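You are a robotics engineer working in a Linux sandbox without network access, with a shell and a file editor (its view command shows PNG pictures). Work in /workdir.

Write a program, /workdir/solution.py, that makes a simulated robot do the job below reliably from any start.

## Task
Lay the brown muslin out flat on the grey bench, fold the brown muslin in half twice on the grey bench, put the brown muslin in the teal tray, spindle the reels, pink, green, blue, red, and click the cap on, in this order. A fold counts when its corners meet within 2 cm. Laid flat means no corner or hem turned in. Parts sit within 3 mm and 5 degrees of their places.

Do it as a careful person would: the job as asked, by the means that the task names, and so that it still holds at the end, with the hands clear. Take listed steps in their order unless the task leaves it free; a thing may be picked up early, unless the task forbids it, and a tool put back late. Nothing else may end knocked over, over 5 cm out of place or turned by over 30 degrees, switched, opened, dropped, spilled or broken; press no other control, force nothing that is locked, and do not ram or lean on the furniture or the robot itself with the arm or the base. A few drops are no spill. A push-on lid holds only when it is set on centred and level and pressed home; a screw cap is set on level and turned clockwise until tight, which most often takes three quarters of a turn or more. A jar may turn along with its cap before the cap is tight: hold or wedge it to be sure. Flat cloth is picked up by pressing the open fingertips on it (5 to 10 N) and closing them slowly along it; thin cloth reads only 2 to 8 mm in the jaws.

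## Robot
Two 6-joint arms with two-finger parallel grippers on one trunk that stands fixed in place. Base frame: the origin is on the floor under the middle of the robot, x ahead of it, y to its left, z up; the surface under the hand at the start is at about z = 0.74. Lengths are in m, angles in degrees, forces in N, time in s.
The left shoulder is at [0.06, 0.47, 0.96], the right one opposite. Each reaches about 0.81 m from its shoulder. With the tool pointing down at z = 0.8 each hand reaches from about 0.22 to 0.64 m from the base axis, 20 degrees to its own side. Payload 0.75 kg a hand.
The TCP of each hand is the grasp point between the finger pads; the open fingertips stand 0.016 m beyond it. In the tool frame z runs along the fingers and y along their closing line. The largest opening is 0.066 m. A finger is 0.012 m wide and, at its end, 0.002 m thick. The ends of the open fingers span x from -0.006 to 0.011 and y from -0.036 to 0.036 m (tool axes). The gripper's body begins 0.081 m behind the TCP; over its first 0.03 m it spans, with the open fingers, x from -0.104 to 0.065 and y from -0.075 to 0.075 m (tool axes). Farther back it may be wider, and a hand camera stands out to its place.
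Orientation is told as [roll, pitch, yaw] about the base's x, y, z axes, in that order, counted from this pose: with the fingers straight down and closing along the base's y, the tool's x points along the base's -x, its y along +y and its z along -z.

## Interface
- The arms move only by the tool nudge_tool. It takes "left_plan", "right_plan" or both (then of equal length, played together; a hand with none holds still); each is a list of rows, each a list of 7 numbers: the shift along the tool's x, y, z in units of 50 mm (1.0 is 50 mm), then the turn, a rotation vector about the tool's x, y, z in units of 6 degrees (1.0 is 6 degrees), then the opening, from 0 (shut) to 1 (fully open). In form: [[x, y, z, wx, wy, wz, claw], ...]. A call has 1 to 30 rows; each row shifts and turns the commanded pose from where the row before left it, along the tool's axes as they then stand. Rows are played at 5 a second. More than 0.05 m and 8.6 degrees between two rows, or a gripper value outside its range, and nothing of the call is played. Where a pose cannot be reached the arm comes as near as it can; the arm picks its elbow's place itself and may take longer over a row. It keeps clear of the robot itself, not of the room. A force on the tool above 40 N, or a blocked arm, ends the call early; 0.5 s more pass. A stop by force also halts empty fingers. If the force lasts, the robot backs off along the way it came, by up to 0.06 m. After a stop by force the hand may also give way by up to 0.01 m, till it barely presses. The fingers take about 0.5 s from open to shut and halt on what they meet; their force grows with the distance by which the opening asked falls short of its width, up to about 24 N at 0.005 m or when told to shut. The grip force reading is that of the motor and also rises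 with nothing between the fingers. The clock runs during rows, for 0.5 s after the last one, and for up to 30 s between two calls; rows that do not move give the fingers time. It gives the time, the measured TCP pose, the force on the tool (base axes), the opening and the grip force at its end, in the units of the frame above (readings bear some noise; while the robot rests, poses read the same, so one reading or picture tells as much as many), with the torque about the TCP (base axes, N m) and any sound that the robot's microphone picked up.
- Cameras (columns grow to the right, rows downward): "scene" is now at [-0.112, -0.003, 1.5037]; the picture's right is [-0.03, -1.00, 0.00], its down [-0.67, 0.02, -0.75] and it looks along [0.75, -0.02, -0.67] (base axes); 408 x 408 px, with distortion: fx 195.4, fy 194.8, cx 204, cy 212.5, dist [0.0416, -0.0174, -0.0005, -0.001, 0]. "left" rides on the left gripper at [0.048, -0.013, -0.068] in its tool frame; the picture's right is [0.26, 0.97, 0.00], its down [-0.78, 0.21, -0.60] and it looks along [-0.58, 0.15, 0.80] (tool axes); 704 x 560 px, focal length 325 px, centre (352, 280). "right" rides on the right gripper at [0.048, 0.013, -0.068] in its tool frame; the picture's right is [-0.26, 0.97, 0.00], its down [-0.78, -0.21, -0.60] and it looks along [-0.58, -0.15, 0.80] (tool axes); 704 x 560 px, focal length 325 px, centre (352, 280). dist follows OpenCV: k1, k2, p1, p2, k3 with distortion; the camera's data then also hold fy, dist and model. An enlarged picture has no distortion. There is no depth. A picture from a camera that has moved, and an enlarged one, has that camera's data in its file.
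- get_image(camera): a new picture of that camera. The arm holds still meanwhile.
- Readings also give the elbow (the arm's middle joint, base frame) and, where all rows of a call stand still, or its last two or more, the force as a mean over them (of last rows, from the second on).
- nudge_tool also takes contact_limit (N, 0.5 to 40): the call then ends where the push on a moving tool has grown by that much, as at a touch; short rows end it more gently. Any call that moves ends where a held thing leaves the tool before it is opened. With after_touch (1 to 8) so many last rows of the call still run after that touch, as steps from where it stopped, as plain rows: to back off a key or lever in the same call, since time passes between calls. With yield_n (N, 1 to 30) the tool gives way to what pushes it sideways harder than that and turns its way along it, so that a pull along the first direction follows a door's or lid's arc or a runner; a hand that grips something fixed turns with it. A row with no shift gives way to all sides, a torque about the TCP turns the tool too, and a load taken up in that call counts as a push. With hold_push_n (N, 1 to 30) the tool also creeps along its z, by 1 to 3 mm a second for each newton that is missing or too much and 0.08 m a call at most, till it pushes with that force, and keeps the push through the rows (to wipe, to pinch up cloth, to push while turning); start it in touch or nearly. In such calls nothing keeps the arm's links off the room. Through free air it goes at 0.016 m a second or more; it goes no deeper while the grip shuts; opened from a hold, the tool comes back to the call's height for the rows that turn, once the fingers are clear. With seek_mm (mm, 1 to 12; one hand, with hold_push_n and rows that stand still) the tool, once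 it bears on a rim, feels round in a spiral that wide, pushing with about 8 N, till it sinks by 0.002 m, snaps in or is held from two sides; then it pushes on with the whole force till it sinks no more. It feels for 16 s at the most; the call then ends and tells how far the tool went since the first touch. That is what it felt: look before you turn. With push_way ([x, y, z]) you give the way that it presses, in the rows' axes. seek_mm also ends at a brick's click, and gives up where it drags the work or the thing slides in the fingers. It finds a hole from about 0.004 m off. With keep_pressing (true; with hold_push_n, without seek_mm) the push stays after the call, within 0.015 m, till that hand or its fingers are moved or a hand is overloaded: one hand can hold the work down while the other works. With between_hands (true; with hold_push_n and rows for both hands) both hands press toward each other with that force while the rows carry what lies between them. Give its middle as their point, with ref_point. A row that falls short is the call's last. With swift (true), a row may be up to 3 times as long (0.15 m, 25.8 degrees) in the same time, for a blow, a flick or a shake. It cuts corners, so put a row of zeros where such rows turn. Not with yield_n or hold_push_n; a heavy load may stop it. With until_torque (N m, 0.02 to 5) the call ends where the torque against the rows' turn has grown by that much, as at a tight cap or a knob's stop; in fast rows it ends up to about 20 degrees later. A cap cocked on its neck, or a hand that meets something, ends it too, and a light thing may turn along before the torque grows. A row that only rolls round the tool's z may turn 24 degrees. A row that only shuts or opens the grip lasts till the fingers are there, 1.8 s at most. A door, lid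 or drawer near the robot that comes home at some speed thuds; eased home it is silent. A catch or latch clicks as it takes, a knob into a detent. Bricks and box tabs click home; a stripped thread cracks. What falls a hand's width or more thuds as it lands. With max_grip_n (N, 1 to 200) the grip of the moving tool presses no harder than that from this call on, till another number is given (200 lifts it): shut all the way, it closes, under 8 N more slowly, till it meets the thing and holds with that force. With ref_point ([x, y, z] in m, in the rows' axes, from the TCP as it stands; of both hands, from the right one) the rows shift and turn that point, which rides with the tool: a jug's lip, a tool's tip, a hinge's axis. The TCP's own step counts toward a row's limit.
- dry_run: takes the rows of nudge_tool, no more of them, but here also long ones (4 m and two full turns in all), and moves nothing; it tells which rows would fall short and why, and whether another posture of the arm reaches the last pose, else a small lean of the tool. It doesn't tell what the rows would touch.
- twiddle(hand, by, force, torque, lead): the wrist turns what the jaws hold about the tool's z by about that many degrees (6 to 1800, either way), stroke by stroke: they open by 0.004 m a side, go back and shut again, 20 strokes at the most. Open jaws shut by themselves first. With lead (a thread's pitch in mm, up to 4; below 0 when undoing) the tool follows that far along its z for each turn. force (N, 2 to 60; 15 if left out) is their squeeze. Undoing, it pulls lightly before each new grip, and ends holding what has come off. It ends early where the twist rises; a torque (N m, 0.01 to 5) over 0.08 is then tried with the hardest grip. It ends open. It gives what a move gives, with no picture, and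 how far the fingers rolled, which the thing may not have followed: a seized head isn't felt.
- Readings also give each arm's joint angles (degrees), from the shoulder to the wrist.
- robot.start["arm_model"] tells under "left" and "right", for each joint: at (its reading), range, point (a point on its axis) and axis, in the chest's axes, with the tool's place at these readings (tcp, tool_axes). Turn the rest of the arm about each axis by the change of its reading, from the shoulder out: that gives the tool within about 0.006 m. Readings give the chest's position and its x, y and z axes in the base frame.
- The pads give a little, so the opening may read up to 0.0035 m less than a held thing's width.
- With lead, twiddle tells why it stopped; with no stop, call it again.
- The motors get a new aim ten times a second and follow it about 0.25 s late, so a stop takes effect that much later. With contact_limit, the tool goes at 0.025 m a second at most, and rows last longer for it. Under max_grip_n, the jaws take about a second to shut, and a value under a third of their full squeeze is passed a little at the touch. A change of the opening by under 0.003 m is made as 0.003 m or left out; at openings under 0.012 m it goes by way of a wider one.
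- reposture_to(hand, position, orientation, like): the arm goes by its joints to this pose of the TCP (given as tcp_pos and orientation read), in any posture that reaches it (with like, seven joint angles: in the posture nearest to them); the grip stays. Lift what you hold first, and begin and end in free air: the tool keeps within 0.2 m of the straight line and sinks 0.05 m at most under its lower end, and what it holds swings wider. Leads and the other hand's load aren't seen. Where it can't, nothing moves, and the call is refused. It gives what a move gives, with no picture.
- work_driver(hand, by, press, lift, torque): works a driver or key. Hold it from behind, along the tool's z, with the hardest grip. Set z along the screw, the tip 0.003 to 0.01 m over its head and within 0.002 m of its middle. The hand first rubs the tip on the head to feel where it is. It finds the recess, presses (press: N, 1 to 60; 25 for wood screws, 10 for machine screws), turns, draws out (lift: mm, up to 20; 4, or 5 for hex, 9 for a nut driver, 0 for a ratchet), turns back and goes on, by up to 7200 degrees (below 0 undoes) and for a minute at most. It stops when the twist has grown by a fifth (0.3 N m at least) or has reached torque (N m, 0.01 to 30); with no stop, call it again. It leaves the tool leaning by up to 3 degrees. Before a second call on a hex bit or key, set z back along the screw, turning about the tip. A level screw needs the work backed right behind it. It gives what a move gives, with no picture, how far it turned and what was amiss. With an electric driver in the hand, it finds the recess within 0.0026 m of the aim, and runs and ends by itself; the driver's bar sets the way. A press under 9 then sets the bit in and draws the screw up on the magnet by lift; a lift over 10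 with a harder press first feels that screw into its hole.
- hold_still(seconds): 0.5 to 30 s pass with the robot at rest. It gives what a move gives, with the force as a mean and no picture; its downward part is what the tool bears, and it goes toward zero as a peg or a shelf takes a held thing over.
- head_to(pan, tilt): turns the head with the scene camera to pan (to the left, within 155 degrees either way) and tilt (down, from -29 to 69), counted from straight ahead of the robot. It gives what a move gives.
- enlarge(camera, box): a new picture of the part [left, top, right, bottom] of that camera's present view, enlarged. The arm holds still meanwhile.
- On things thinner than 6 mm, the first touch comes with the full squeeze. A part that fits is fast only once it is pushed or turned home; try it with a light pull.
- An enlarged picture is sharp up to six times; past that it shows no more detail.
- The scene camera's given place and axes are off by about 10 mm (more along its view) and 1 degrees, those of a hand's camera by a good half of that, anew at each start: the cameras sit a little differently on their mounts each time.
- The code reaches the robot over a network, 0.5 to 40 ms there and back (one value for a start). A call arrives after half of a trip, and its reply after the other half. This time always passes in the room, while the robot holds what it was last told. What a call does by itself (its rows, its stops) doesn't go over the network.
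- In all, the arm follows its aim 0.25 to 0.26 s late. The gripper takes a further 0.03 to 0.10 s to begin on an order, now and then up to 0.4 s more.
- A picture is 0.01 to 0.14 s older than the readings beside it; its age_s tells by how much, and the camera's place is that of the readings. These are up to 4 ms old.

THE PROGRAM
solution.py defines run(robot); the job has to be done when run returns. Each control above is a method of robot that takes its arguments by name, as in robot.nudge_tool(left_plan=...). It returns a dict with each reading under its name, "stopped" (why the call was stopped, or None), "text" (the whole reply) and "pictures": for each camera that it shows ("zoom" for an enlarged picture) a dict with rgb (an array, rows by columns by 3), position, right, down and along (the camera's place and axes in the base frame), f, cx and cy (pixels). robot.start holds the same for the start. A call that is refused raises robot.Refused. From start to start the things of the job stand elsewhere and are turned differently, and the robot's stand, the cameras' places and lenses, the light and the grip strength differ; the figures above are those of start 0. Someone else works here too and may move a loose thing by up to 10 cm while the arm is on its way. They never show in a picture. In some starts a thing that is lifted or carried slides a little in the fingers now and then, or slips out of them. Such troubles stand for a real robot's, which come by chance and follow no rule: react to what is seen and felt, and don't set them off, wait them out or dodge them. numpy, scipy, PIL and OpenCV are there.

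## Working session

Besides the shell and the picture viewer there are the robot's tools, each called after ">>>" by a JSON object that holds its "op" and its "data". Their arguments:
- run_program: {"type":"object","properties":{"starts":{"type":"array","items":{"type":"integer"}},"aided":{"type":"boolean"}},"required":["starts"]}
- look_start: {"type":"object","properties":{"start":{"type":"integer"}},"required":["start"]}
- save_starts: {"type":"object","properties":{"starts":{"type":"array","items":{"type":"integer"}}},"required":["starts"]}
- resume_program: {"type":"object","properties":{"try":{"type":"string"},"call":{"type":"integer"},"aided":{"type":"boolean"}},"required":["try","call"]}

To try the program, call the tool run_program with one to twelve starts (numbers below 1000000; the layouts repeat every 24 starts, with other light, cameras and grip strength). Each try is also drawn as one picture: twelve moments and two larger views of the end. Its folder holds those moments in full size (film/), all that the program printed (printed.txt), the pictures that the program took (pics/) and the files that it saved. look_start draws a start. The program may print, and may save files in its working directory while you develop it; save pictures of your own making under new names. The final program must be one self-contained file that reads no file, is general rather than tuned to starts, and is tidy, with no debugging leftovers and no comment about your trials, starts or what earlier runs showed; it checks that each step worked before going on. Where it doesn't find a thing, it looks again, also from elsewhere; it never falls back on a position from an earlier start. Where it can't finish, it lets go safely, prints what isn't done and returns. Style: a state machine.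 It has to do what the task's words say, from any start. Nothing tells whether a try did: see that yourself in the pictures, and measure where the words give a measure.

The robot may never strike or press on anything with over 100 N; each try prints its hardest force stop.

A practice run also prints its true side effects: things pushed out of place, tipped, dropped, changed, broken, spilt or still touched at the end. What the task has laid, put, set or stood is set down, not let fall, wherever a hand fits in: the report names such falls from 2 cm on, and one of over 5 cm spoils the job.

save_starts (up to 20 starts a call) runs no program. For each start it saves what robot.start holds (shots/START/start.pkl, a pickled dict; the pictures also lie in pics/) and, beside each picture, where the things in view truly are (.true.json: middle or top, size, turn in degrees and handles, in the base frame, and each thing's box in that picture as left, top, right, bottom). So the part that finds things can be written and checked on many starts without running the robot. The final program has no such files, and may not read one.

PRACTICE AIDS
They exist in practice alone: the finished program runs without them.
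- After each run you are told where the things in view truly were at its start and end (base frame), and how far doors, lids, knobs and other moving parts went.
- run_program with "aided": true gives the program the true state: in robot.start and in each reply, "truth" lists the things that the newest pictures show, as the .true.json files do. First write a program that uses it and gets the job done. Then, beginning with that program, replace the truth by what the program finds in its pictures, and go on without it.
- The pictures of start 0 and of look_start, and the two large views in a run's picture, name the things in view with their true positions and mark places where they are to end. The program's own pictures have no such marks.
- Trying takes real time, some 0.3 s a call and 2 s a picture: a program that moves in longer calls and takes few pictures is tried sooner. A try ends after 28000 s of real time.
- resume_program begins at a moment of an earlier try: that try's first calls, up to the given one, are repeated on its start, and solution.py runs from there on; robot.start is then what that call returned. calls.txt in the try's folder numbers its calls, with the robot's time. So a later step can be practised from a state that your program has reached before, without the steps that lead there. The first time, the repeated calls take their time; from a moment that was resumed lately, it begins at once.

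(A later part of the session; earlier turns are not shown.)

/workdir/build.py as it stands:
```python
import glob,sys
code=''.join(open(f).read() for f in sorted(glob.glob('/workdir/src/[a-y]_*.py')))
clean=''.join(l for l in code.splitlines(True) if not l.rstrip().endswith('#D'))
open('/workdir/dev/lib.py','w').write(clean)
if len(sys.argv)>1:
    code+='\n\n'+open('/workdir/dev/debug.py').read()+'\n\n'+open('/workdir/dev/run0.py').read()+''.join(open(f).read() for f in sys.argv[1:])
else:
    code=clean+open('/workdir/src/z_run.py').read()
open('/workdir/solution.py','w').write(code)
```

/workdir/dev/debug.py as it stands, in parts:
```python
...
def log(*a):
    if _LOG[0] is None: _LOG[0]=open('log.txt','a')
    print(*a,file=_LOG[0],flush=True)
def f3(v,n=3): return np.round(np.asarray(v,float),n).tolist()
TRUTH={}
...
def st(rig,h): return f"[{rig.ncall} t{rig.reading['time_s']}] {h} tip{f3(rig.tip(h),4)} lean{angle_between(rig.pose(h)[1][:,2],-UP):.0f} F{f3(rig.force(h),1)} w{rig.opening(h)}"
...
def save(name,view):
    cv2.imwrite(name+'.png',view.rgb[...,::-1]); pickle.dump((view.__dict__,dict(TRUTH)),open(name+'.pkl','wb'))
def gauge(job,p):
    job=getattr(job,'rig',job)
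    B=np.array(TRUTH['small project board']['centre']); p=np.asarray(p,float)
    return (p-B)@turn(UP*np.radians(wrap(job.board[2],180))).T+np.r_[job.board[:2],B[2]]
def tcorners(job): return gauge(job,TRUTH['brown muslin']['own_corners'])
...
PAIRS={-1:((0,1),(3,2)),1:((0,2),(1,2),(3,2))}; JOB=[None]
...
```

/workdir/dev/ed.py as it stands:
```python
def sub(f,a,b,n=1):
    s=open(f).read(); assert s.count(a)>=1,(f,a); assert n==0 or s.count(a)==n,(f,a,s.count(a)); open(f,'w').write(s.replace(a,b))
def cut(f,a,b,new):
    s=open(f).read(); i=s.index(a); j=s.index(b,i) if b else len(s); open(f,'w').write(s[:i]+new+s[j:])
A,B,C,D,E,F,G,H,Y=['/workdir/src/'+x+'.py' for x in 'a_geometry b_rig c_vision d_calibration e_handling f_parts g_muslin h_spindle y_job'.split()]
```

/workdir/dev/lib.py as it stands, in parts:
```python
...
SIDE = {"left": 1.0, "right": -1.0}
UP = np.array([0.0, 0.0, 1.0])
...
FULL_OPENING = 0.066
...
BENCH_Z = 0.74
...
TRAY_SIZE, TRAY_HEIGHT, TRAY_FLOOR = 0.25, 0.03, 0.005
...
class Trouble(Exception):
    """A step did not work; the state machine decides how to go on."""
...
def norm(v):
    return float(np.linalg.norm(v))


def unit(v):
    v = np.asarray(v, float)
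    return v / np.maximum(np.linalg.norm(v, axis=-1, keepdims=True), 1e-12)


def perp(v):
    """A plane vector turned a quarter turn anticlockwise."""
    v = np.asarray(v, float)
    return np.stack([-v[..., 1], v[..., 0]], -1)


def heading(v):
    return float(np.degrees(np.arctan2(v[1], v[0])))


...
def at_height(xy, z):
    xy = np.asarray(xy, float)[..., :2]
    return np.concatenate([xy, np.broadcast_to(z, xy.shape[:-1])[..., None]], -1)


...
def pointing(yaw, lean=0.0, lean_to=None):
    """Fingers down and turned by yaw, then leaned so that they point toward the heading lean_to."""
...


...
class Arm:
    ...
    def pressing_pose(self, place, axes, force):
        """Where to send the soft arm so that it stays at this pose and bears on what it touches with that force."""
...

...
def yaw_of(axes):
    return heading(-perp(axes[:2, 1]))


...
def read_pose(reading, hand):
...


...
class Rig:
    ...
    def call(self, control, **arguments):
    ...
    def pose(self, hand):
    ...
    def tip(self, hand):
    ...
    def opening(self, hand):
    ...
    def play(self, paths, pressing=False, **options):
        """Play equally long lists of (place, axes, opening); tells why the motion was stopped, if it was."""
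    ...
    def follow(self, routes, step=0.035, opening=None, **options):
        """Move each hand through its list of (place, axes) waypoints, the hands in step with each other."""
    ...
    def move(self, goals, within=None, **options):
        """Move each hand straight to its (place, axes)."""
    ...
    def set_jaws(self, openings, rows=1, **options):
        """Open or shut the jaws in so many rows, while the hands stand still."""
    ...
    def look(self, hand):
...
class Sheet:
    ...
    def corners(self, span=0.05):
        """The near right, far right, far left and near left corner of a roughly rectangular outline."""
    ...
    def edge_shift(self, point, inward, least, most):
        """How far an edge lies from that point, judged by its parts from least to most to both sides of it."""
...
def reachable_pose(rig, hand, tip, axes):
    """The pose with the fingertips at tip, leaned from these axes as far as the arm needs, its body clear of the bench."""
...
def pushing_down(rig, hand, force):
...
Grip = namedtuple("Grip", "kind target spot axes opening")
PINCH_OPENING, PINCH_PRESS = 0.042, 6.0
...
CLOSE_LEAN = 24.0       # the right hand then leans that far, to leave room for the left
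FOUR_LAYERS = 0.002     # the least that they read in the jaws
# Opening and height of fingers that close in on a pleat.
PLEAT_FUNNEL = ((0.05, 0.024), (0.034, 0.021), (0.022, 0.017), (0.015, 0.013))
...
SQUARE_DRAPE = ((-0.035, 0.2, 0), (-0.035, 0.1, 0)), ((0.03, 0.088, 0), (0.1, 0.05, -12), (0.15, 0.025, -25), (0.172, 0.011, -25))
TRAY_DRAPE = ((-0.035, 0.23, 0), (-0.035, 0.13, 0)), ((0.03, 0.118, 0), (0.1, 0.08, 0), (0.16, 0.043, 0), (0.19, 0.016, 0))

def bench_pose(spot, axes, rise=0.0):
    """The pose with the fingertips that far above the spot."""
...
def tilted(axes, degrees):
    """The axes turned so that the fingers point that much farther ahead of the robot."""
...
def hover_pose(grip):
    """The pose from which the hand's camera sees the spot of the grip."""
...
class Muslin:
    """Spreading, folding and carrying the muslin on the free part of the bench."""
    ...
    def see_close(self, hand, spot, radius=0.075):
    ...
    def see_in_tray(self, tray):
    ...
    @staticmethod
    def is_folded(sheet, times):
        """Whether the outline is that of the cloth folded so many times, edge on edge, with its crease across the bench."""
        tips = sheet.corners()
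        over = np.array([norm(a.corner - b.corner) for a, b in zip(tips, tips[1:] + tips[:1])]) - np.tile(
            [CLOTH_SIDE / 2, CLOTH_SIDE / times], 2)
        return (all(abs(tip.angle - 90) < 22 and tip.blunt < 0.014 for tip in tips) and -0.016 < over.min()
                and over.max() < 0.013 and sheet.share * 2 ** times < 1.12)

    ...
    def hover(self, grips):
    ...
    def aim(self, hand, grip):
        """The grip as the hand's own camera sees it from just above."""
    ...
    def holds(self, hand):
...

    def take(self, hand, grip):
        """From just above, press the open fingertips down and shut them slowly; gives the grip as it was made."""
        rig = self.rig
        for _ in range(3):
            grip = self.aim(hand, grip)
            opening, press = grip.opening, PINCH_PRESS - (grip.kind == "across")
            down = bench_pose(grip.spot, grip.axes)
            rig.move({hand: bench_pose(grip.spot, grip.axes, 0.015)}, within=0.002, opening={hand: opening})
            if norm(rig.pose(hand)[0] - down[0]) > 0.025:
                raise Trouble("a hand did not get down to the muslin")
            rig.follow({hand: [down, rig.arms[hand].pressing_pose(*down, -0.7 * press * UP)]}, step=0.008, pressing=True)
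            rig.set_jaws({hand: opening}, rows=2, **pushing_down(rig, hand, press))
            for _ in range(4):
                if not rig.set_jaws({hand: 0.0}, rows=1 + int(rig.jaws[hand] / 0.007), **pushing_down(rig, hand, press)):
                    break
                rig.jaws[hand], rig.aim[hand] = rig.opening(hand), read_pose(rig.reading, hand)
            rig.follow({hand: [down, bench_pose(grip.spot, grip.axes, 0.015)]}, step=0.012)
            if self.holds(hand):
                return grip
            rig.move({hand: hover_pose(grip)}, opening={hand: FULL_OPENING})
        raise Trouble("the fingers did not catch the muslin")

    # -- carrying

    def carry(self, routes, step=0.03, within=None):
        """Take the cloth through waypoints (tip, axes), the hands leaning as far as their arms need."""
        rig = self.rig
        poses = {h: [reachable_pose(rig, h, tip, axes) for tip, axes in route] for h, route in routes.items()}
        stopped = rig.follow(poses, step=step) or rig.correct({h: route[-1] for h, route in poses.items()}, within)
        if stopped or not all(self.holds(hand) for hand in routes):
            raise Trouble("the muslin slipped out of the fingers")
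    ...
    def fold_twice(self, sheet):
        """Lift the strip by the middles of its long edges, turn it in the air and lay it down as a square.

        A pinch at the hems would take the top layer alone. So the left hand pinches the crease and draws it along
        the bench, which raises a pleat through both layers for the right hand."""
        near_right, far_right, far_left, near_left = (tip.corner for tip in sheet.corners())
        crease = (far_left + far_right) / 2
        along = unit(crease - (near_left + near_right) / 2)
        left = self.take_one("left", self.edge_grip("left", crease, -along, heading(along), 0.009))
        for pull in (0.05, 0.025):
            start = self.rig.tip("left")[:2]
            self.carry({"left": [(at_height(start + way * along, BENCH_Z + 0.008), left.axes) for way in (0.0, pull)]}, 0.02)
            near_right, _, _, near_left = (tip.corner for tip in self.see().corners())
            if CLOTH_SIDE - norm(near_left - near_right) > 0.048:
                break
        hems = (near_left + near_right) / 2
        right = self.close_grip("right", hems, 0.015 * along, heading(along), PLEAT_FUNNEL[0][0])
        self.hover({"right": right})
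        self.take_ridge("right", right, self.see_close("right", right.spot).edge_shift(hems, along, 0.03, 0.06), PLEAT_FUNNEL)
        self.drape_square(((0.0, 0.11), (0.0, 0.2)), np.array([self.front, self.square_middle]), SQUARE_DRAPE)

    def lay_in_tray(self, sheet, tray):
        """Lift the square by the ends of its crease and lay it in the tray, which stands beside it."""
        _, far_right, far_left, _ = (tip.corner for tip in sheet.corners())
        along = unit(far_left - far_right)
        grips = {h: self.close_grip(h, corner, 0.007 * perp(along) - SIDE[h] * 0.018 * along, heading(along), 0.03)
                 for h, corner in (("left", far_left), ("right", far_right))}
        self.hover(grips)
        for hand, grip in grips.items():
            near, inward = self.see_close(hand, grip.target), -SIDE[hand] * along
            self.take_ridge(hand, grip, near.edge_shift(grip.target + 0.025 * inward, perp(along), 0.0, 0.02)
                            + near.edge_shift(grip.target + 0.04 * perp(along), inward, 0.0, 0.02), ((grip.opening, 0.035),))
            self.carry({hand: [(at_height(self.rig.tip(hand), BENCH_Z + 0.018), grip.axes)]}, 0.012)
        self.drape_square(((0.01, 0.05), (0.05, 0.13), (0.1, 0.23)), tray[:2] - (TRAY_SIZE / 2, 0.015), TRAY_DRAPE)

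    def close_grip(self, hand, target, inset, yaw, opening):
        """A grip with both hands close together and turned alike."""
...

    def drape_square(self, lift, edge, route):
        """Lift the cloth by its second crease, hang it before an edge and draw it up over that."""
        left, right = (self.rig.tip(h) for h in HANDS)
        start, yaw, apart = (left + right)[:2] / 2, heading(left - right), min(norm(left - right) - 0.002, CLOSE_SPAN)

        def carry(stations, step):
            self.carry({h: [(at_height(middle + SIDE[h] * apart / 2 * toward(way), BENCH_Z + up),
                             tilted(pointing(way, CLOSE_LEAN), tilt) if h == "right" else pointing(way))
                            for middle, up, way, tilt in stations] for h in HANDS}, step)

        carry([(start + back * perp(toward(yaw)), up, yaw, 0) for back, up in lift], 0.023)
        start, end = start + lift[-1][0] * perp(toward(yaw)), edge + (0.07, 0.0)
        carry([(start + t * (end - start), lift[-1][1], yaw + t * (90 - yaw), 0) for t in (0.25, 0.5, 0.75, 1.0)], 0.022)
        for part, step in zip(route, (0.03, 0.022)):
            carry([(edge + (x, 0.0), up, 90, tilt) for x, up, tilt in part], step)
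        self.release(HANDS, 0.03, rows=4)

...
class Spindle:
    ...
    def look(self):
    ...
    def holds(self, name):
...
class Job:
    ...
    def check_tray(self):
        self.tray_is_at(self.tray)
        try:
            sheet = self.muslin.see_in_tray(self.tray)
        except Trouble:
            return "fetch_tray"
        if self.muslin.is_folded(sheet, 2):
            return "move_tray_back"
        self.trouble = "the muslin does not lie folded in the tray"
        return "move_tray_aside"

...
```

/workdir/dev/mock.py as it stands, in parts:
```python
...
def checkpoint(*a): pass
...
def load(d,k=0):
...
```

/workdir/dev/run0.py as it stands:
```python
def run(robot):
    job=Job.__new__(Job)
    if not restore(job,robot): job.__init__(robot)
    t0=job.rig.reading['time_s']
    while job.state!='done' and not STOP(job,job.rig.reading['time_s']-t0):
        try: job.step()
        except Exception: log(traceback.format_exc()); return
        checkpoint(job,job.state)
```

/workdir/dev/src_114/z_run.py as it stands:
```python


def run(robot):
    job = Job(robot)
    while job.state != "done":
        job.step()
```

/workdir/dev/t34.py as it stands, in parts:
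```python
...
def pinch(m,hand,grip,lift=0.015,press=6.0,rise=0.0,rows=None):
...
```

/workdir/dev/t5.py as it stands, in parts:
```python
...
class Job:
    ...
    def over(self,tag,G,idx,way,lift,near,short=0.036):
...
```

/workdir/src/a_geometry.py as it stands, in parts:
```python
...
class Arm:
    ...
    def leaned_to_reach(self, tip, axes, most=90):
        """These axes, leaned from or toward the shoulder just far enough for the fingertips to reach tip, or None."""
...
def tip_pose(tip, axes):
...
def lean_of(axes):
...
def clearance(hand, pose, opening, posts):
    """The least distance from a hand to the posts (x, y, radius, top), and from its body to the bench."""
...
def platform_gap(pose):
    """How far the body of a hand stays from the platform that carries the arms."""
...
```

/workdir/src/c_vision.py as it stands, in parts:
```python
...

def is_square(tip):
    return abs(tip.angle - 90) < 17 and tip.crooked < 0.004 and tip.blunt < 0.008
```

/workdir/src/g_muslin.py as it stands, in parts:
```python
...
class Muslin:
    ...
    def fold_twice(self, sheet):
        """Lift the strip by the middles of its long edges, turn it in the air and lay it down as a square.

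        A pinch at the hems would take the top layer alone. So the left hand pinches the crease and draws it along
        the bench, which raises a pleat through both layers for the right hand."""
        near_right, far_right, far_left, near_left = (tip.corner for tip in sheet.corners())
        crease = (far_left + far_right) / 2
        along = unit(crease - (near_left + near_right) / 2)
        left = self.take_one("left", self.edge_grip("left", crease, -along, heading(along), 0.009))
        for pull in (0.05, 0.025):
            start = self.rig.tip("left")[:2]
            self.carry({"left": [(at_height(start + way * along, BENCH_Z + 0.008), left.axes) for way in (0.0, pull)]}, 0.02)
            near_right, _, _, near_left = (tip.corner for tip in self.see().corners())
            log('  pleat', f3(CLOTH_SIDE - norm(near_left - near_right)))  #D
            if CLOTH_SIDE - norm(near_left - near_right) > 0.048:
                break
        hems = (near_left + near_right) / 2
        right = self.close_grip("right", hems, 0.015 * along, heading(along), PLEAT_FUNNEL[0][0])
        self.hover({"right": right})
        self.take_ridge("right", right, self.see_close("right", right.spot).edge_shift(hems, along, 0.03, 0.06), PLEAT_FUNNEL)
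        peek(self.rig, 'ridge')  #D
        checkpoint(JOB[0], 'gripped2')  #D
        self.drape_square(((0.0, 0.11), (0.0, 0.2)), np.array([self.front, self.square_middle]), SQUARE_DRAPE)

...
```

```bash
cd /workdir; cat > dev/t46.py <<'EOF'
def STOP(job,t): return job.state not in ('stow','fetch_tray') or t>5
def _pop():
    L=open('/workdir/dev/queue.txt').read().splitlines(); open('/workdir/dev/queue.txt','w').write('\n'.join(L[1:])); return eval('dict('+L[0]+')')
def pk(rig,tag):
    rig.call('get_image',camera='scene'); c=tcorners(rig); log('>>',tag,*[f3((c[i]-c[2])*1000,0) for i in (0,1,3)],f3(c[2]),'top',TRUTH['brown muslin']['top_z'],'tray',f3(gauge(rig,TRUTH['teal tray']['centre'])))
def stow2(self, sheet, tray):
    V=dict(opening=0.03,bite=0.021,side=0.022,press=4.0,tilt=10,rb=0.015,ro=0.05,turn=40,order=('left','right')); V.update(_pop()); log(V); rig=self.rig
    _, far_right, far_left, _ = (tip.corner for tip in sheet.corners())
    along = unit(far_left - far_right); inward=perp(along)
    spot=far_left+(V['bite']-V['opening']/2) * inward - V['side'] * along
    grips = {'left': Grip('edge',far_left,spot,reachable_pose(rig,'left',at_height(spot,BENCH_Z+0.003),tilted(pointing(heading(along)),-V['tilt']))[1],V['opening']),
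             'right': Grip('across',far_right,far_right+V['rb']*unit(along+inward),pointing(heading(along)+V['turn'],26),V['ro'])}
    self.hover(grips)
    for hand in V['order']:
        grip=grips[hand]
        near, side = self.see_close(hand, grip.target), -SIDE[hand] * along
        shift=near.edge_shift(grip.target + 0.025 * side, inward, 0.0, 0.02) + near.edge_shift(grip.target + 0.03 * inward, side, 0.0, 0.02)
        spot=grip.spot+shift; press=V['press']; w=grip.opening; down=bench_pose(spot,grip.axes,w/2*abs(grip.axes[2,1]))
        rig.move({hand: bench_pose(spot, grip.axes, 0.02)}, within=0.002, opening={hand: w})
        rig.follow({hand: [down, rig.arms[hand].pressing_pose(*down, -0.7 * press * UP)]}, step=0.008, pressing=True)
        rig.set_jaws({hand: w}, rows=2, **pushing_down(rig, hand, press))
        log(' pressed',f3(spot),f3(shift),st(rig,hand)); save(f'g{rig.ncall:03d}', rig.look(hand))
        rig.set_jaws({hand:0.0},rows=2+int(w/0.007),**pushing_down(rig, hand, press))
        log(' shut',st(rig,hand)); save(f'g{rig.ncall:03d}', rig.look(hand))
        rig.follow({hand: [bench_pose(spot, grip.axes, u) for u in (0,0.015)]}, step=0.012)
        log(' up',st(rig,hand)); save(f'g{rig.ncall:03d}', rig.look(hand))
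        pk(rig,hand)
    self.drape_square(((0.01, 0.05), (0.05, 0.13), (0.1, 0.23)), tray[:2] - (TRAY_SIZE / 2, 0.015), TRAY_DRAPE)
    self.is_folded(self.see_in_tray(tray),2)
Muslin.lay_in_tray=stow2
def peek(rig,tag,*a): pk(rig,tag)
EOF
echo "press=4" > dev/queue.txt; python build.py dev/t46.py
```

```text
(no output)
```

>>> {"op": "resume_program", "data": {"try": "139_start12", "call": 363, "aided": true}}

```text
start 12: the program ran to its end; ended at 627 s after 38 calls; force stops 0; side effects: ck tray was pushed out of place; picture: runs/143_start12/film.png
truly, at the start (base frame, m): brown muslin middle [0.494, 0.033, 0.765], its own corners [[0.455, 0.028, 0.743], [0.511, -0.055, 0.751], [0.499, 0.109, 0.772], [0.479, 0.162, 0.741]], 17% lying open; grey bench top [0.63, 0.085, 0.74], turned -90.0 degrees; tray top [0.469, 0.299, 0.745], turned -88.0 degrees; pink lace reel middle [0.295, -0.105, 0.756], turned 167.0 degrees; green lace reel middle [0.37, -0.334, 0.756], turned 179.0 degrees; blue lace reel middle [0.344, -0.193, 0.76], turned -66.0 degrees; red lace reel middle [0.32, -0.268, 0.76], turned -90.0 degrees; wooden end cap middle [0.37, -0.09, 0.749], turned -159.0 degrees; small project board middle [0.42, -0.22, 0.744], turned -90.0 degrees; reel spindle middle [0.51, -0.195, 0.805], turned -90.0 degrees; teal tray middle [0.469, 0.299, 0.755], turned -88.0 degrees
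truly, at the end (base frame, m): brown muslin middle [0.325, 0.232, 0.75], its own corners [[0.238, 0.151, 0.746], [0.254, 0.146, 0.747], [0.251, 0.143, 0.751], [0.239, 0.152, 0.747]], 24% lying open; grey bench top [0.63, 0.085, 0.74], turned -90.0 degrees; tray top [0.344, 0.247, 0.745], turned -90.0 degrees; pink lace reel middle [0.295, -0.105, 0.756], turned 167.0 degrees; green lace reel middle [0.37, -0.334, 0.756], turned 179.0 degrees; blue lace reel middle [0.344, -0.193, 0.76], turned -66.0 degrees; red lace reel middle [0.32, -0.268, 0.76], turned -90.0 degrees; small project board middle [0.42, -0.22, 0.744], turned -90.0 degrees; reel spindle middle [0.51, -0.195, 0.805], turned -90.0 degrees; teal tray middle [0.344, 0.247, 0.755], turned -90.0 degrees; yellow t-shirt middle [0.593, 0.6, 0.772], its own corners (two of the hem, then the upper outer ends) [[0.514, 0.595, 0.741], [0.586, 0.603, 0.741], [0.642, 0.501, 0.741], [0.538, 0.676, 0.741]], the middle of its top edge [0.677, 0.577, 0.745], 20% lying open
```

```bash
cd /workdir; tail -n +4 runs/143_start12/log.txt | cut -c1-220; python dev/pv.py 143_start12:365-999
```

```text
{'opening': 0.03, 'bite': 0.021, 'side': 0.022, 'press': 4, 'tilt': 10, 'rb': 0.015, 'ro': 0.05, 'turn': 40, 'order': ('left', 'right')}
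 pressed [0.404, 0.104] [-0.01, 0.008] [371 t585.5] left tip[0.4044, 0.1041, 0.746] lean10 F[-1.1, -0.2, 7.3] w0.0294
 shut [373 t592.6] left tip[0.4051, 0.1057, 0.7448] lean9 F[1.1, -1.0, 6.3] w0.0069
 up [375 t594.4] left tip[0.4046, 0.1045, 0.7592] lean10 F[0.8, -1.1, -2.4] w0.0019
>> left [-3.0, -3.0, -8.0] [2.0, -1.0, -8.0] [-3.0, -1.0, -6.0] [0.257, -0.053, 0.749] top 0.769 tray [0.342, 0.249, 0.755]
   HANDS 0.018
 pressed [0.417, -0.039] [-0.001, 0.001] [384 t600.4] right tip[0.4185, -0.0401, 0.7448] lean25 F[0.2, -0.5, 7.5] w0.0498
 shut [386 t604.8] right tip[0.4195, -0.0424, 0.7448] lean25 F[2.1, 1.3, 6.5] w0.0026
 up [388 t606.0] right tip[0.4176, -0.0393, 0.7641] lean26 F[3.2, 3.4, -2.0] w0.0024
>> right [-8.0, 2.0, -10.0] [-4.0, 4.0, -10.0] [-8.0, 4.0, -9.0] [0.273, -0.062, 0.751] top 0.781 tray [0.342, 0.249, 0.755]
>> lifted [15.0, 13.0, -21.0] [9.0, 26.0, -18.0] [7.0, 11.0, -17.0] [0.303, -0.074, 0.837] top 0.992 tray [0.342, 0.249, 0.755]
  lifted w 0.0019 0.0024 [-0.013, 0.144, -0.001]
>> laid [-13.0, 8.0, -5.0] [3.0, 3.0, -4.0] [-12.0, 9.0, -4.0] [0.249, 0.142, 0.751] top 0.77 tray [0.342, 0.246, 0.755]
s401 share 0.25 (0.235,0.146 a94 c3.8 b5.4) (0.432,0.169 a83 c2.3 b6.6) (0.413,0.314 a106 c2.0 b0.0) (0.240,0.324 a93 c1.0 b4.5)
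     true [[0.236, 0.15, 0.746], [0.252, 0.145, 0.747], [0.249, 0.142, 0.751], [0.237, 0.151, 0.747]] open 0.24 top 0.77
   folded 2 [23.0, -30.0, -3.0, 2.0] 1.01
== checkpoint 401 check_tray 626.5
```

View /workdir/view/a.png

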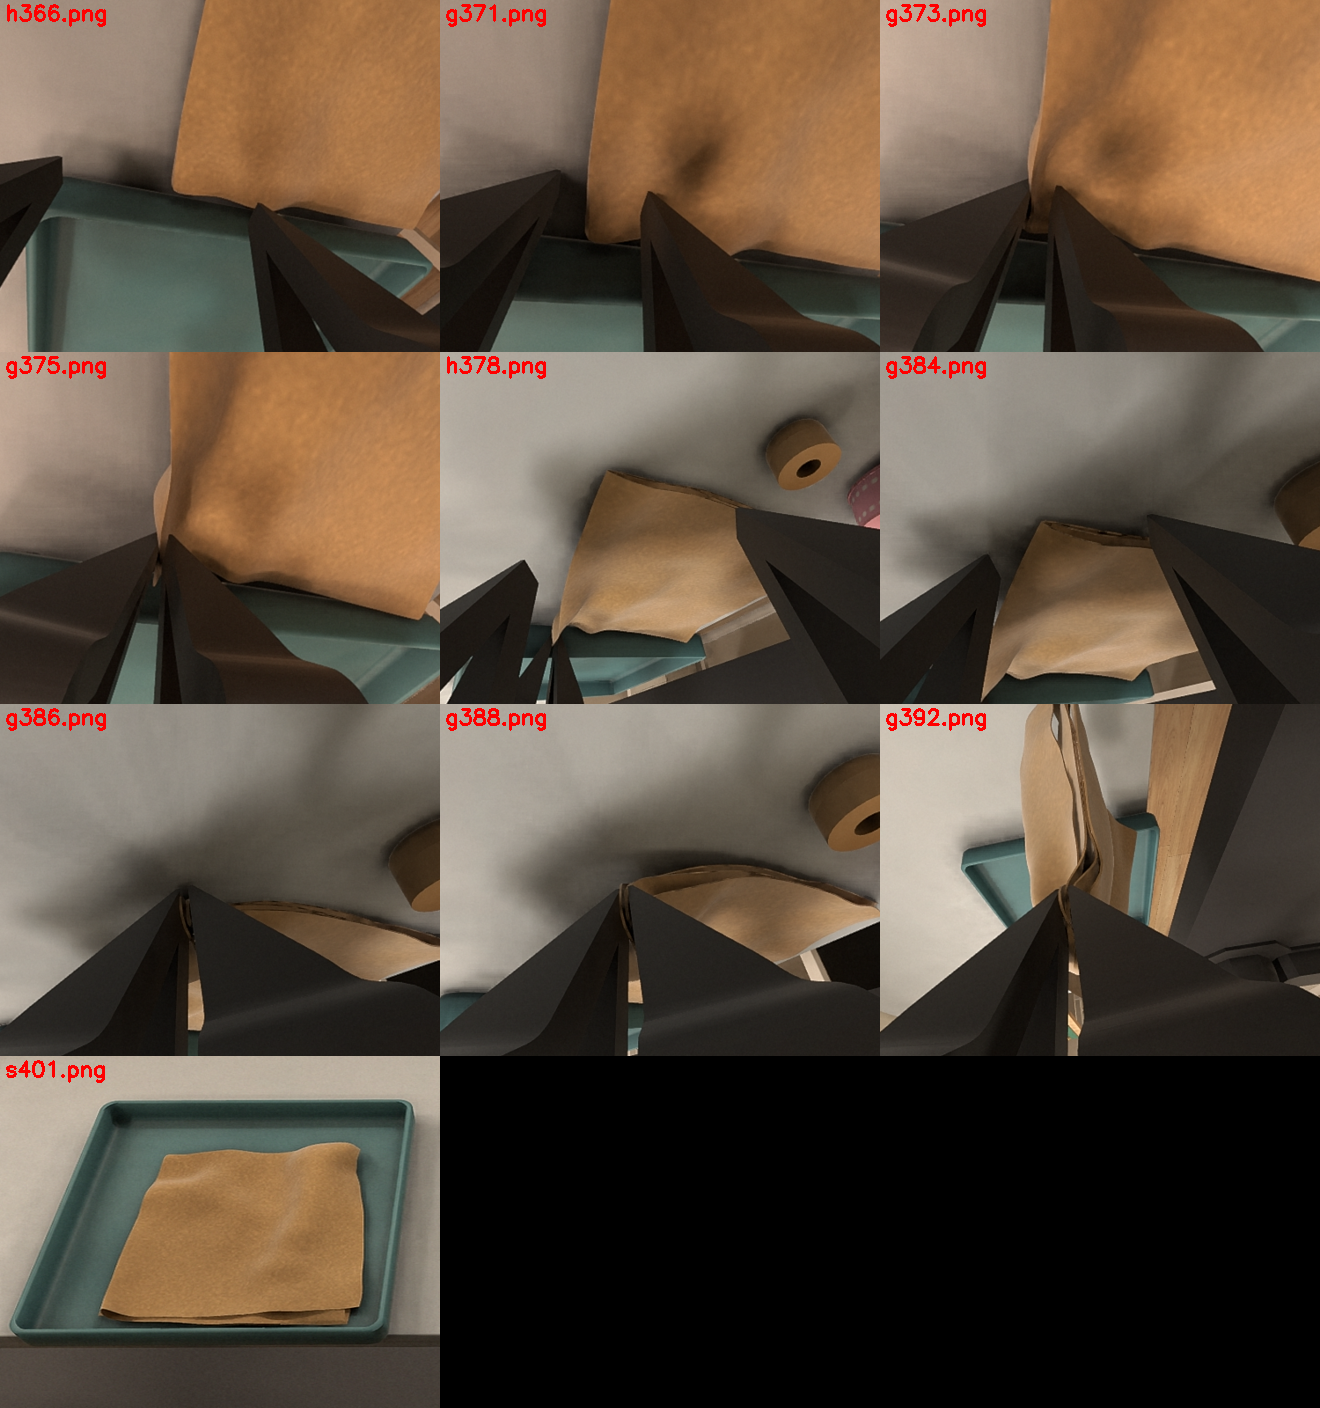

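```bash
cd /workdir; python - <<'EOF'
exec(open('/workdir/dev/ed.py').read())
T='/workdir/dev/t46.py'
sub(T,"    self.hover(grips)\n","    if V.get('rt'): grips['right']=Grip('edge',far_right,far_right+V['rb']*inward+0.016*along,tilted(pointing(heading(along),24),-V['rt']),V['ro'])\n    self.hover(grips)\n")
EOF
echo "rt=25,rb=0.009,ro=0.03" > dev/queue.txt; python build.py dev/t46.py
```

```text
(no output)
```

>>> {"op": "resume_program", "data": {"try": "139_start12", "call": 363, "aided": true}}

```text
start 12: the program ran to its end; ended at 621 s after 37 calls; force stops 0; side effects: ck tray was pushed out of place; picture: runs/144_start12/film.png
truly, at the start (base frame, m): brown muslin middle [0.494, 0.033, 0.765], its own corners [[0.455, 0.028, 0.743], [0.511, -0.055, 0.751], [0.499, 0.109, 0.772], [0.479, 0.162, 0.741]], 17% lying open; grey bench top [0.63, 0.085, 0.74], turned -90.0 degrees; tray top [0.469, 0.299, 0.745], turned -88.0 degrees; pink lace reel middle [0.295, -0.105, 0.756], turned 167.0 degrees; green lace reel middle [0.37, -0.334, 0.756], turned 179.0 degrees; blue lace reel middle [0.344, -0.193, 0.76], turned -66.0 degrees; red lace reel middle [0.32, -0.268, 0.76], turned -90.0 degrees; wooden end cap middle [0.37, -0.09, 0.749], turned -159.0 degrees; small project board middle [0.42, -0.22, 0.744], turned -90.0 degrees; reel spindle middle [0.51, -0.195, 0.805], turned -90.0 degrees; teal tray middle [0.469, 0.299, 0.755], turned -88.0 degrees
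truly, at the end (base frame, m): brown muslin middle [0.315, 0.233, 0.749], its own corners [[0.225, 0.159, 0.758], [0.225, 0.159, 0.753], [0.229, 0.164, 0.761], [0.225, 0.165, 0.759]], 25% lying open; grey bench top [0.63, 0.085, 0.74], turned -90.0 degrees; tray top [0.344, 0.246, 0.745], turned -90.0 degrees; pink lace reel middle [0.295, -0.105, 0.756], turned 167.0 degrees; green lace reel middle [0.37, -0.334, 0.756], turned 179.0 degrees; blue lace reel middle [0.344, -0.193, 0.76], turned -66.0 degrees; red lace reel middle [0.32, -0.268, 0.76], turned -90.0 degrees; small project board middle [0.42, -0.22, 0.744], turned -90.0 degrees; reel spindle middle [0.51, -0.195, 0.805], turned -90.0 degrees; teal tray middle [0.344, 0.246, 0.755], turned -90.0 degrees; yellow t-shirt middle [0.593, 0.6, 0.772], its own corners (two of the hem, then the upper outer ends) [[0.514, 0.595, 0.741], [0.586, 0.603, 0.741], [0.642, 0.501, 0.741], [0.538, 0.676, 0.741]], the middle of its top edge [0.677, 0.577, 0.745], 20% lying open
```

```bash
cd /workdir; tail -n +4 runs/144_start12/log.txt | cut -c1-220; python dev/pv.py 144_start12:375-999
```

```text
{'opening': 0.03, 'bite': 0.021, 'side': 0.022, 'press': 4.0, 'tilt': 10, 'rb': 0.009, 'ro': 0.03, 'turn': 40, 'order': ('left', 'right'), 'rt': 25}
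 pressed [0.404, 0.103] [-0.01, 0.007] [371 t584.0] left tip[0.4057, 0.1035, 0.7459] lean9 F[-0.3, 0.2, 5.5] w0.0299
 shut [373 t590.6] left tip[0.4046, 0.1045, 0.7449] lean10 F[-0.7, 1.4, 5.7] w0.0021
 up [375 t591.8] left tip[0.403, 0.104, 0.7579] lean10 F[-0.2, 0.2, -2.9] w0.0019
>> left [-4.0, -2.0, -8.0] [1.0, -0.0, -8.0] [-4.0, 0.0, -7.0] [0.255, -0.059, 0.749] top 0.767 tray [0.342, 0.249, 0.755]
   HANDS 0.019
 pressed [0.417, -0.034] [-0.003, -0.001] [383 t596.8] right tip[0.4173, -0.0361, 0.7514] lean35 F[2.2, 2.2, 9.6] w0.029
 shut [385 t599.0] right tip[0.418, -0.0415, 0.7472] lean34 F[-1.5, -1.6, 8.0] w0.005
 up [387 t600.2] right tip[0.4172, -0.0362, 0.7617] lean35 F[6.0, 4.0, -2.7] w0.0014
>> right [-3.0, -3.0, -8.0] [2.0, -1.0, -8.0] [-3.0, -1.0, -7.0] [0.254, -0.058, 0.749] top 0.771 tray [0.342, 0.249, 0.755]
>> lifted [12.0, -2.0, -6.0] [11.0, 2.0, -3.0] [7.0, 1.0, -5.0] [0.31, -0.047, 0.8] top 0.981 tray [0.342, 0.249, 0.755]
  lifted w 0.0019 0.0014 [-0.01, 0.141, -0.003]
   HANDS 0.016
>> laid [-4.0, -5.0, -3.0] [-4.0, -5.0, -8.0] [-4.0, 1.0, -2.0] [0.227, 0.163, 0.761] top 0.762 tray [0.342, 0.245, 0.755]
s400 share 0.24 (0.234,0.156 a98 c0.8 b0.0) (0.393,0.150 a102 c2.5 b5.0) (0.418,0.307 a96 c1.9 b0.0) (0.250,0.343 a90 c1.7 b5.0)
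     true [[0.223, 0.158, 0.758], [0.223, 0.158, 0.753], [0.227, 0.163, 0.761], [0.223, 0.164, 0.759]] open 0.25 top 0.762
   folded 2 [-17.0, -18.0, -5.0, 12.0] 0.97
== checkpoint 400 check_tray 620.8
```

View /workdir/view/a.png

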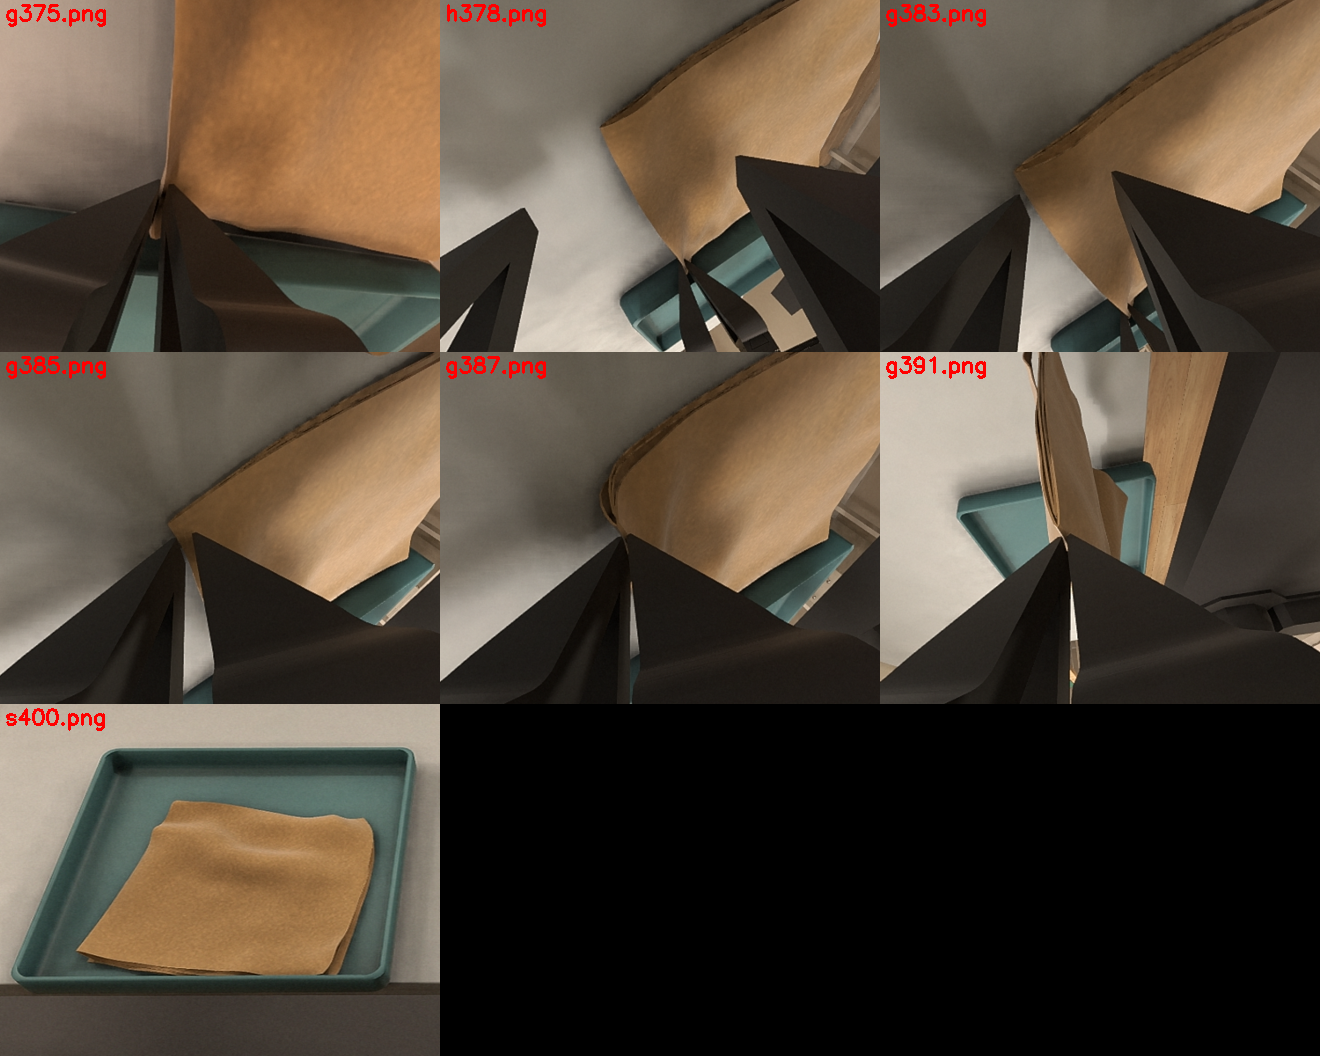

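```bash
cd /workdir; export OMP_NUM_THREADS=1; cat > /tmp/m5.py <<'EOF'
exec(open('/workdir/dev/mock.py').read())
for r in ('115_start12','115_start14','115_start0','115_start3'):
    job=load('/workdir/runs/'+r); rig=job.rig; m=job.muslin; print(r,m.front,m.right)
    for y in (0.15,0.16,0.17):
        for tilt in (0,-15):
            o=[]
            for x in (0.18,0.30,0.39,0.405,0.42,0.435):
                z=0.756 if x>0.35 else 0.87 if x<0.2 else 0.82
                a=rig.arms['right'].leaned_to_reach(np.array([x,y,z]),tilted(pointing(90,24),tilt))
                o.append(None if a is None else (round(lean_of(a)),round(1000*clearance('right',tip_pose(np.array([x,y,z]),a),0,())),round(1000*platform_gap(tip_pose(np.array([x,y,z]),a)))))
            print(' ',y,tilt,o)
EOF
python /tmp/m5.py; grep -n "TRAY_" src/a_geometry.py src/c_vision.py src/f_parts.py | head
```

```text
115_start12 0.22768827794008079 -0.051185547250256785
  0.15 0 [(24, 166, 26), (24, 116, 59), (38, 31, 135), (41, 27, 147), (43, 23, 158), (49, 12, 168)]
  0.15 -15 [(28, 164, 27), (32, 106, 76), (50, 9, 152), (55, 0, 162), None, None]
  0.16 0 [(24, 166, 26), (27, 112, 57), (41, 26, 132), (46, 17, 142), (49, 12, 154), (58, -5, 162)]
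  0.16 -15 [(28, 164, 27), (34, 101, 75), (55, -1, 149), None, None, None]
  0.17 0 [(24, 166, 26), (30, 107, 55), (47, 17, 128), (49, 12, 140), (58, -5, 148), None]
  0.17 -15 [(28, 164, 27), (37, 97, 73), None, None, None, None]
115_start14 0.2814760212452531 -0.09976652661706395
  0.15 0 [(24, 166, 26), (24, 116, 59), (38, 31, 135), (41, 27, 147), (43, 23, 158), (49, 12, 168)]
  0.15 -15 [(28, 164, 27), (32, 106, 76), (48, 13, 154), (55, 0, 162), None, None]
  0.16 0 [(24, 166, 26), (24, 116, 59), (41, 26, 132), (44, 22, 144), (49, 12, 154), (55, 1, 164)]
  0.16 -15 [(28, 164, 27), (34, 101, 75), (55, -1, 149), None, None, None]
  0.17 0 [(24, 166, 26), (27, 112, 57), (44, 22, 130), (49, 12, 140), (55, 1, 150), None]
  0.17 -15 [(28, 164, 27), (37, 97, 73), None, None, None, None]
115_start0 0.2789293068527851 -0.10273872873170045
  0.15 0 [(24, 166, 26), (24, 116, 59), (38, 31, 135), (41, 27, 147), (43, 23, 158), (46, 18, 170)]
  0.15 -15 [(28, 164, 27), (32, 106, 76), (48, 13, 154), (52, 5, 164), None, None]
  0.16 0 [(24, 166, 26), (27, 112, 57), (41, 26, 132), (44, 22, 144), (49, 12, 154), (55, 1, 164)]
  0.16 -15 [(28, 164, 27), (34, 101, 75), (53, 4, 150), None, None, None]
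  0.17 0 [(24, 166, 26), (27, 112, 57), (44, 22, 130), (49, 12, 140), (55, 1, 150), None]
  0.17 -15 [(28, 164, 27), (37, 97, 73), None, None, None, None]
115_start3 0.23408659288767852 -0.05439937513938131
  0.15 0 [(24, 166, 26), (24, 116, 59), (38, 31, 135), (41, 27, 147), (43, 23, 158), (46, 18, 170)]
  0.15 -15 [(28, 164, 27), (32, 106, 76), (48, 13, 154), (52, 5, 164), None, None]
  0.16 0 [(24, 166, 26), (24, 116, 59), (41, 26, 132), (44, 22, 144), (46, 17, 156), (52, 7, 166)]
  0.16 -15 [(28, 164, 27), (34, 101, 75), (53, 4, 150), None, None, None]
  0.17 0 [(24, 166, 26), (27, 112, 57), (44, 22, 130), (49, 12, 140), (55, 1, 150), None]
  0.17 -15 [(28, 164, 27), (37, 97, 73), None, None, None, None]
src/a_geometry.py:40:TRAY_SIZE, TRAY_HEIGHT, TRAY_FLOOR = 0.25, 0.03, 0.005
src/a_geometry.py:41:TRAY_WITHIN_REACH = 0.34                        # x of the tray's middle, when both hands are to reach into it
src/c_vision.py:161:    hsv = chart.draw(view, hsv_of(view.rgb, bench_grey(view)), BENCH_Z + TRAY_HEIGHT)
src/c_vision.py:163:    if teal.sum() * chart.cell ** 2 < 0.15 * TRAY_SIZE ** 2:
src/c_vision.py:166:    return best_rectangle(chart, teal - 1.0 * grey, np.full(2, TRAY_SIZE), np.arange(-45, 45, 2.0))
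src/c_vision.py:170:    return polygon_edges(rectangle(tray[:2], np.full(2, TRAY_SIZE), tray[2]), BENCH_Z + TRAY_HEIGHT, 10, 0.025)
```

```bash
cd /workdir; cat > /tmp/e1.py <<'EOF'
exec(open('/workdir/dev/ed.py').read())
cut(G,'''    def take(self, hand, grip):''','''    # -- carrying''','''    def pinch(self, hand, grip, press):
        """From just above, press the open fingertips down and shut them slowly; tells whether they caught the cloth."""
        rig = self.rig
        down = bench_pose(grip.spot, grip.axes, grip.opening / 2 * abs(grip.axes[2, 1]))
        rig.move({hand: (down[0] + 0.015 * UP, grip.axes)}, within=0.002, opening={hand: grip.opening})
        if norm(rig.pose(hand)[0] - down[0]) > 0.025:
            raise Trouble("a hand did not get down to the muslin")
        rig.follow({hand: [down, rig.arms[hand].pressing_pose(*down, -0.7 * press * UP)]}, step=0.008, pressing=True)
        rig.set_jaws({hand: grip.opening}, rows=2, **pushing_down(rig, hand, press))
        log('  pressed', grip.kind, f3(grip.spot), 'yaw', round(yaw_of(grip.axes)), st(rig, hand))  #D
        for _ in range(4):
            if not rig.set_jaws({hand: 0.0}, rows=max(1 + int(rig.jaws[hand] / 0.007), 6), **pushing_down(rig, hand, press)):
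                break
            rig.jaws[hand], rig.aim[hand] = rig.opening(hand), read_pose(rig.reading, hand)
        rig.follow({hand: [bench_pose(grip.spot, grip.axes, rise) for rise in (0.0, 0.015)]}, step=0.012)
        log('  shut', st(rig, hand)); save(f'g{rig.ncall:03d}', rig.look(hand))  #D
        if not self.holds(hand):
            rig.move({hand: hover_pose(grip)}, opening={hand: FULL_OPENING})
        return self.holds(hand)

    def take(self, hand, grip):
        """Aim from above and take the cloth; gives the grip as it was made."""
        for _ in range(3):
            grip = self.aim(hand, grip)
            if self.pinch(hand, grip, PINCH_PRESS - (grip.kind == "across")):
                return grip
        raise Trouble("the fingers did not catch the muslin")

''')
cut(G,'''        right = self.close_grip("right", hems, 0.015''','''        peek(self.rig, 'ridge')  #D''','''        self.take_pleat(self.close_grip("right", hems, 0.015 * along, heading(along), PLEAT_FUNNEL[0][0]), along)
''')
cut(G,'''    def lay_in_tray(self, sheet, tray):''','''    def drape_square(''','''    def close_grip(self, hand, target, inset, yaw, opening, tilt=0.0):
        """A grip with both hands close together and turned alike."""
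        axes = tilted(pointing(yaw, CLOSE_LEAN * (hand == "right")), tilt)
        axes = reachable_pose(self.rig, hand, at_height(target + inset, BENCH_Z + 0.003), axes)[1]
        return Grip("edge", target, target + inset, axes, opening)

    def take_pleat(self, grip, along):
        """Shut the right hand's fingers round the pleat without pressing on it, which would drag the top layer.

        They narrow as they come down, which stands the pleat upright, and shut at its foot."""
        rig = self.rig
        self.hover({"right": grip})
        spot = grip.spot + self.see_close("right", grip.spot).edge_shift(grip.target, along, 0.03, 0.06)
        funnel = [(*bench_pose(spot, grip.axes, rise), width) for width, rise in PLEAT_FUNNEL for _ in range(2)]
        for rise in (0.003, 0.001, 0.0):
            rig.move({"right": funnel[0][:2]}, within=0.0015, opening={"right": grip.opening}, step=0.015)
            rig.play({"right": funnel[2:]})
            save(f'g{rig.ncall:03d}', rig.look("right"))  #D
            rig.move({"right": bench_pose(spot, grip.axes, rise)}, within=0.0015, step=0.005)
            log('  ridge', f3(grip.spot), f3(spot - grip.spot), st(rig, "right"))  #D
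            rig.set_jaws({"right": 0.0})
            log('  shut', st(rig, "right")); save(f'g{rig.ncall:03d}', rig.look("right"))  #D
            if rig.opening("right") >= FOUR_LAYERS:
                return
            rig.set_jaws({"right": funnel[-1][2]})
        raise Trouble("the fingers did not catch all layers")

    def lay_in_tray(self, sheet, tray):
        """Lift the square by the ends of its crease and lay it in the tray, which stands beside it.

        The hands are tilted, so that one finger scoops the crease off the bench before the other touches the top layer."""
        _, far_right, far_left, _ = (tip.corner for tip in sheet.corners())
        along = unit(far_left - far_right)
        inward = perp(along)
        grips = {"left": self.close_grip("left", far_left, 0.006 * inward - 0.022 * along, heading(along), 0.03, -10),
                 "right": self.close_grip("right", far_right, 0.011 * inward + 0.016 * along, heading(along), 0.034, -25)}
        self.hover(grips)
        for hand, grip in grips.items():
            for _ in range(3):
                near, aside = self.see_close(hand, grip.target), -SIDE[hand] * along
                shift = (near.edge_shift(grip.target + 0.025 * aside, inward, 0.0, 0.02)
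                         + near.edge_shift(grip.target + 0.03 * inward, aside, 0.0, 0.02))
                grip = grip._replace(target=grip.target + shift, spot=grip.spot + shift)
                if self.pinch(hand, grip, 4.0):
                    break
            else:
                raise Trouble("the fingers did not catch the crease")
            peek(self.rig, hand, PAIRS[1])  #D
        checkpoint(JOB[0], 'gripped3')  #D
        wall = np.array([tray[0] - TRAY_SIZE / 2, min(tray[1] - 0.015, PAIR_REACH)])
        self.drape_square(((0.01, 0.05), (0.05, 0.13), (0.1, 0.23)), wall, TRAY_DRAPE)

''')
sub(G,"(0.16, 0.043, 0), (0.19, 0.016, 0))","(0.165, 0.043, 0), (0.2, 0.016, 0))")
sub(G,'''FOUR_LAYERS = 0.002''','''PAIR_REACH = 0.232      # the farthest to the left that both hands reach so
FOUR_LAYERS = 0.002''')
sub(A,"TRAY_WITHIN_REACH = 0.34 ","TRAY_WITHIN_REACH = 0.33 ")
sub(G,'''    def is_folded(sheet, times):''','''    def is_folded(sheet, times, slack=0.0):''')
sub(G,'''        return (all(abs(tip.angle - 90) < 22 and tip.blunt < 0.014 for tip in tips) and -0.016 < over.min()
                and over.max() < 0.013 and sheet.share * 2 ** times < 1.12)''','''        return (all(abs(tip.angle - 90) < 22 and tip.blunt < 0.014 for tip in tips) and -0.016 - slack < over.min()
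                and over.max() < 0.013 + slack and sheet.share * 2 ** times < 1.12)''')
sub(Y,'''        if self.muslin.is_folded(sheet, 2):
            return "move_tray_back"''','''        if self.muslin.is_folded(sheet, 2, slack=0.016):
            return "move_tray_back"''')
cut(C,'''def is_square(tip):''',None,'')
s=open(C).read().rstrip()+'\n'; open(C,'w').write(s)
EOF
python /tmp/e1.py; grep -n "is_square" src/*.py; tail -8 src/c_vision.py; cat > dev/t47.py <<'EOF'
def STOP(job,t): return t>1150
EOF
python build.py dev/t47.py; cat /tmp/m4.py; cat dev/mock.py
```

```text
            return None
        middle = (band[0] + band[-1]) / 2
        return tip.point + along[row] * inward + np.clip(taken.mean(), middle - spare / 2, middle + spare / 2) * perp(inward)


def corner_doubt(tip):
    """Near 0 for a tip that looks like a square corner lying flat."""
    return min(abs(tip.angle - 90) / 25, 2.0) + min(tip.crooked / 0.004, 1.5) + min(tip.blunt / 0.008, 1.5)
exec(open('/workdir/dev/mock.py').read())
class S: pass
for d in ('115_start14','115_start12'):
    job=load('/workdir/runs/'+d); m=job.muslin; rig=job.rig; m.moves=[]
    print(d,m.front,m.right)
    sh=S(); sh.middle=np.array([m.front+0.2,m.right+0.15])
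    for yaw,inw in ((0,0),(-40,180),(-120,0),(50,0),(50,180),(-100,180)):
        spot=np.array([m.front+0.2,m.right+0.25]); g=Grip('across',spot-0.017*toward(yaw+inw),spot,pointing(yaw),0.06)
        try:
            park(rig); m.hover({'left':g}); rig.set_jaws({'left':0.0})
            m.trail('left',sh,g,np.array([m.front + 0.1, m.right + 0.05]), np.array([m.front + 0.21, m.right + 0.47]))
            print(yaw,inw,'->',round(yaw_of(rig.pose('left')[1])),round(lean_of(rig.pose('left')[1])))
            m.glide({'left':(np.array([m.front + 0.08, m.right + 0.41, BENCH_Z + 0.3]),pointing(-35))})
        except Trouble as t: print(yaw,inw,t)
    rig.set_jaws({'left':0.03}); park(rig)
    middle=m.place[1]+CLOTH_SIDE/2-0.015
    sh.edge=np.array([[m.front+0.27,middle+0.17],[m.front+0.27,middle-0.17]])
    m.slide(sh,middle)
# kinematic stand-in for smoke tests: python dev/mock.py after a debug build
import os,sys,glob
os.makedirs('/tmp/mock_start0',exist_ok=True); os.chdir('/tmp/mock_start0')
exec(open('/workdir/solution.py').read())
_LOG[0]=sys.stdout
def save(*a): pass
def checkpoint(*a): pass
def snap(*a): pass
def peek(*a): pass
class Fake:
    class Refused(Exception): pass
    def __init__(s,reading): s.r=dict(reading); s.width={'left':0.002,'right':0.002}
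    def nudge_tool(s,left_plan=None,right_plan=None,**k):
        for h,plan in (('left',left_plan),('right',right_plan)):
            if plan is None: continue
            p,a=read_pose(s.r,h)
            for row in plan:
                row=np.array(row); assert norm(row[:3])<=1.0001 and norm(row[3:6])*6<=8.6 and 0<=row[6]<=1,row
                p=p+a@row[:3]*0.05; a=a@turn(np.radians(row[3:6]*6)); s.r['time_s']=round(s.r['time_s']+0.2,1)
            s.r[h+'_tcp_pos']=p; s.r[h+'_orientation']=Rotation.from_matrix(a@FINGERS_DOWN.T).as_euler('xyz',degrees=True); s.r[h+'_opening']=max(row[6]*0.066,s.width[h])
        s.r['stopped']=None; s.r['text']=''; return dict(s.r)
def load(d,k=0):
    job=Job.__new__(Job); state,T=_U(open(sorted(glob.glob(d+'/ck_*.pkl'))[k],'rb')).load(); job.__dict__.update(state); job.rig.robot=Fake(job.rig.reading); JOB[0]=job; return job
def view(f):
    D,T=pickle.load(open(f,'rb')); v=View.__new__(View); v.__dict__=D; return v
```

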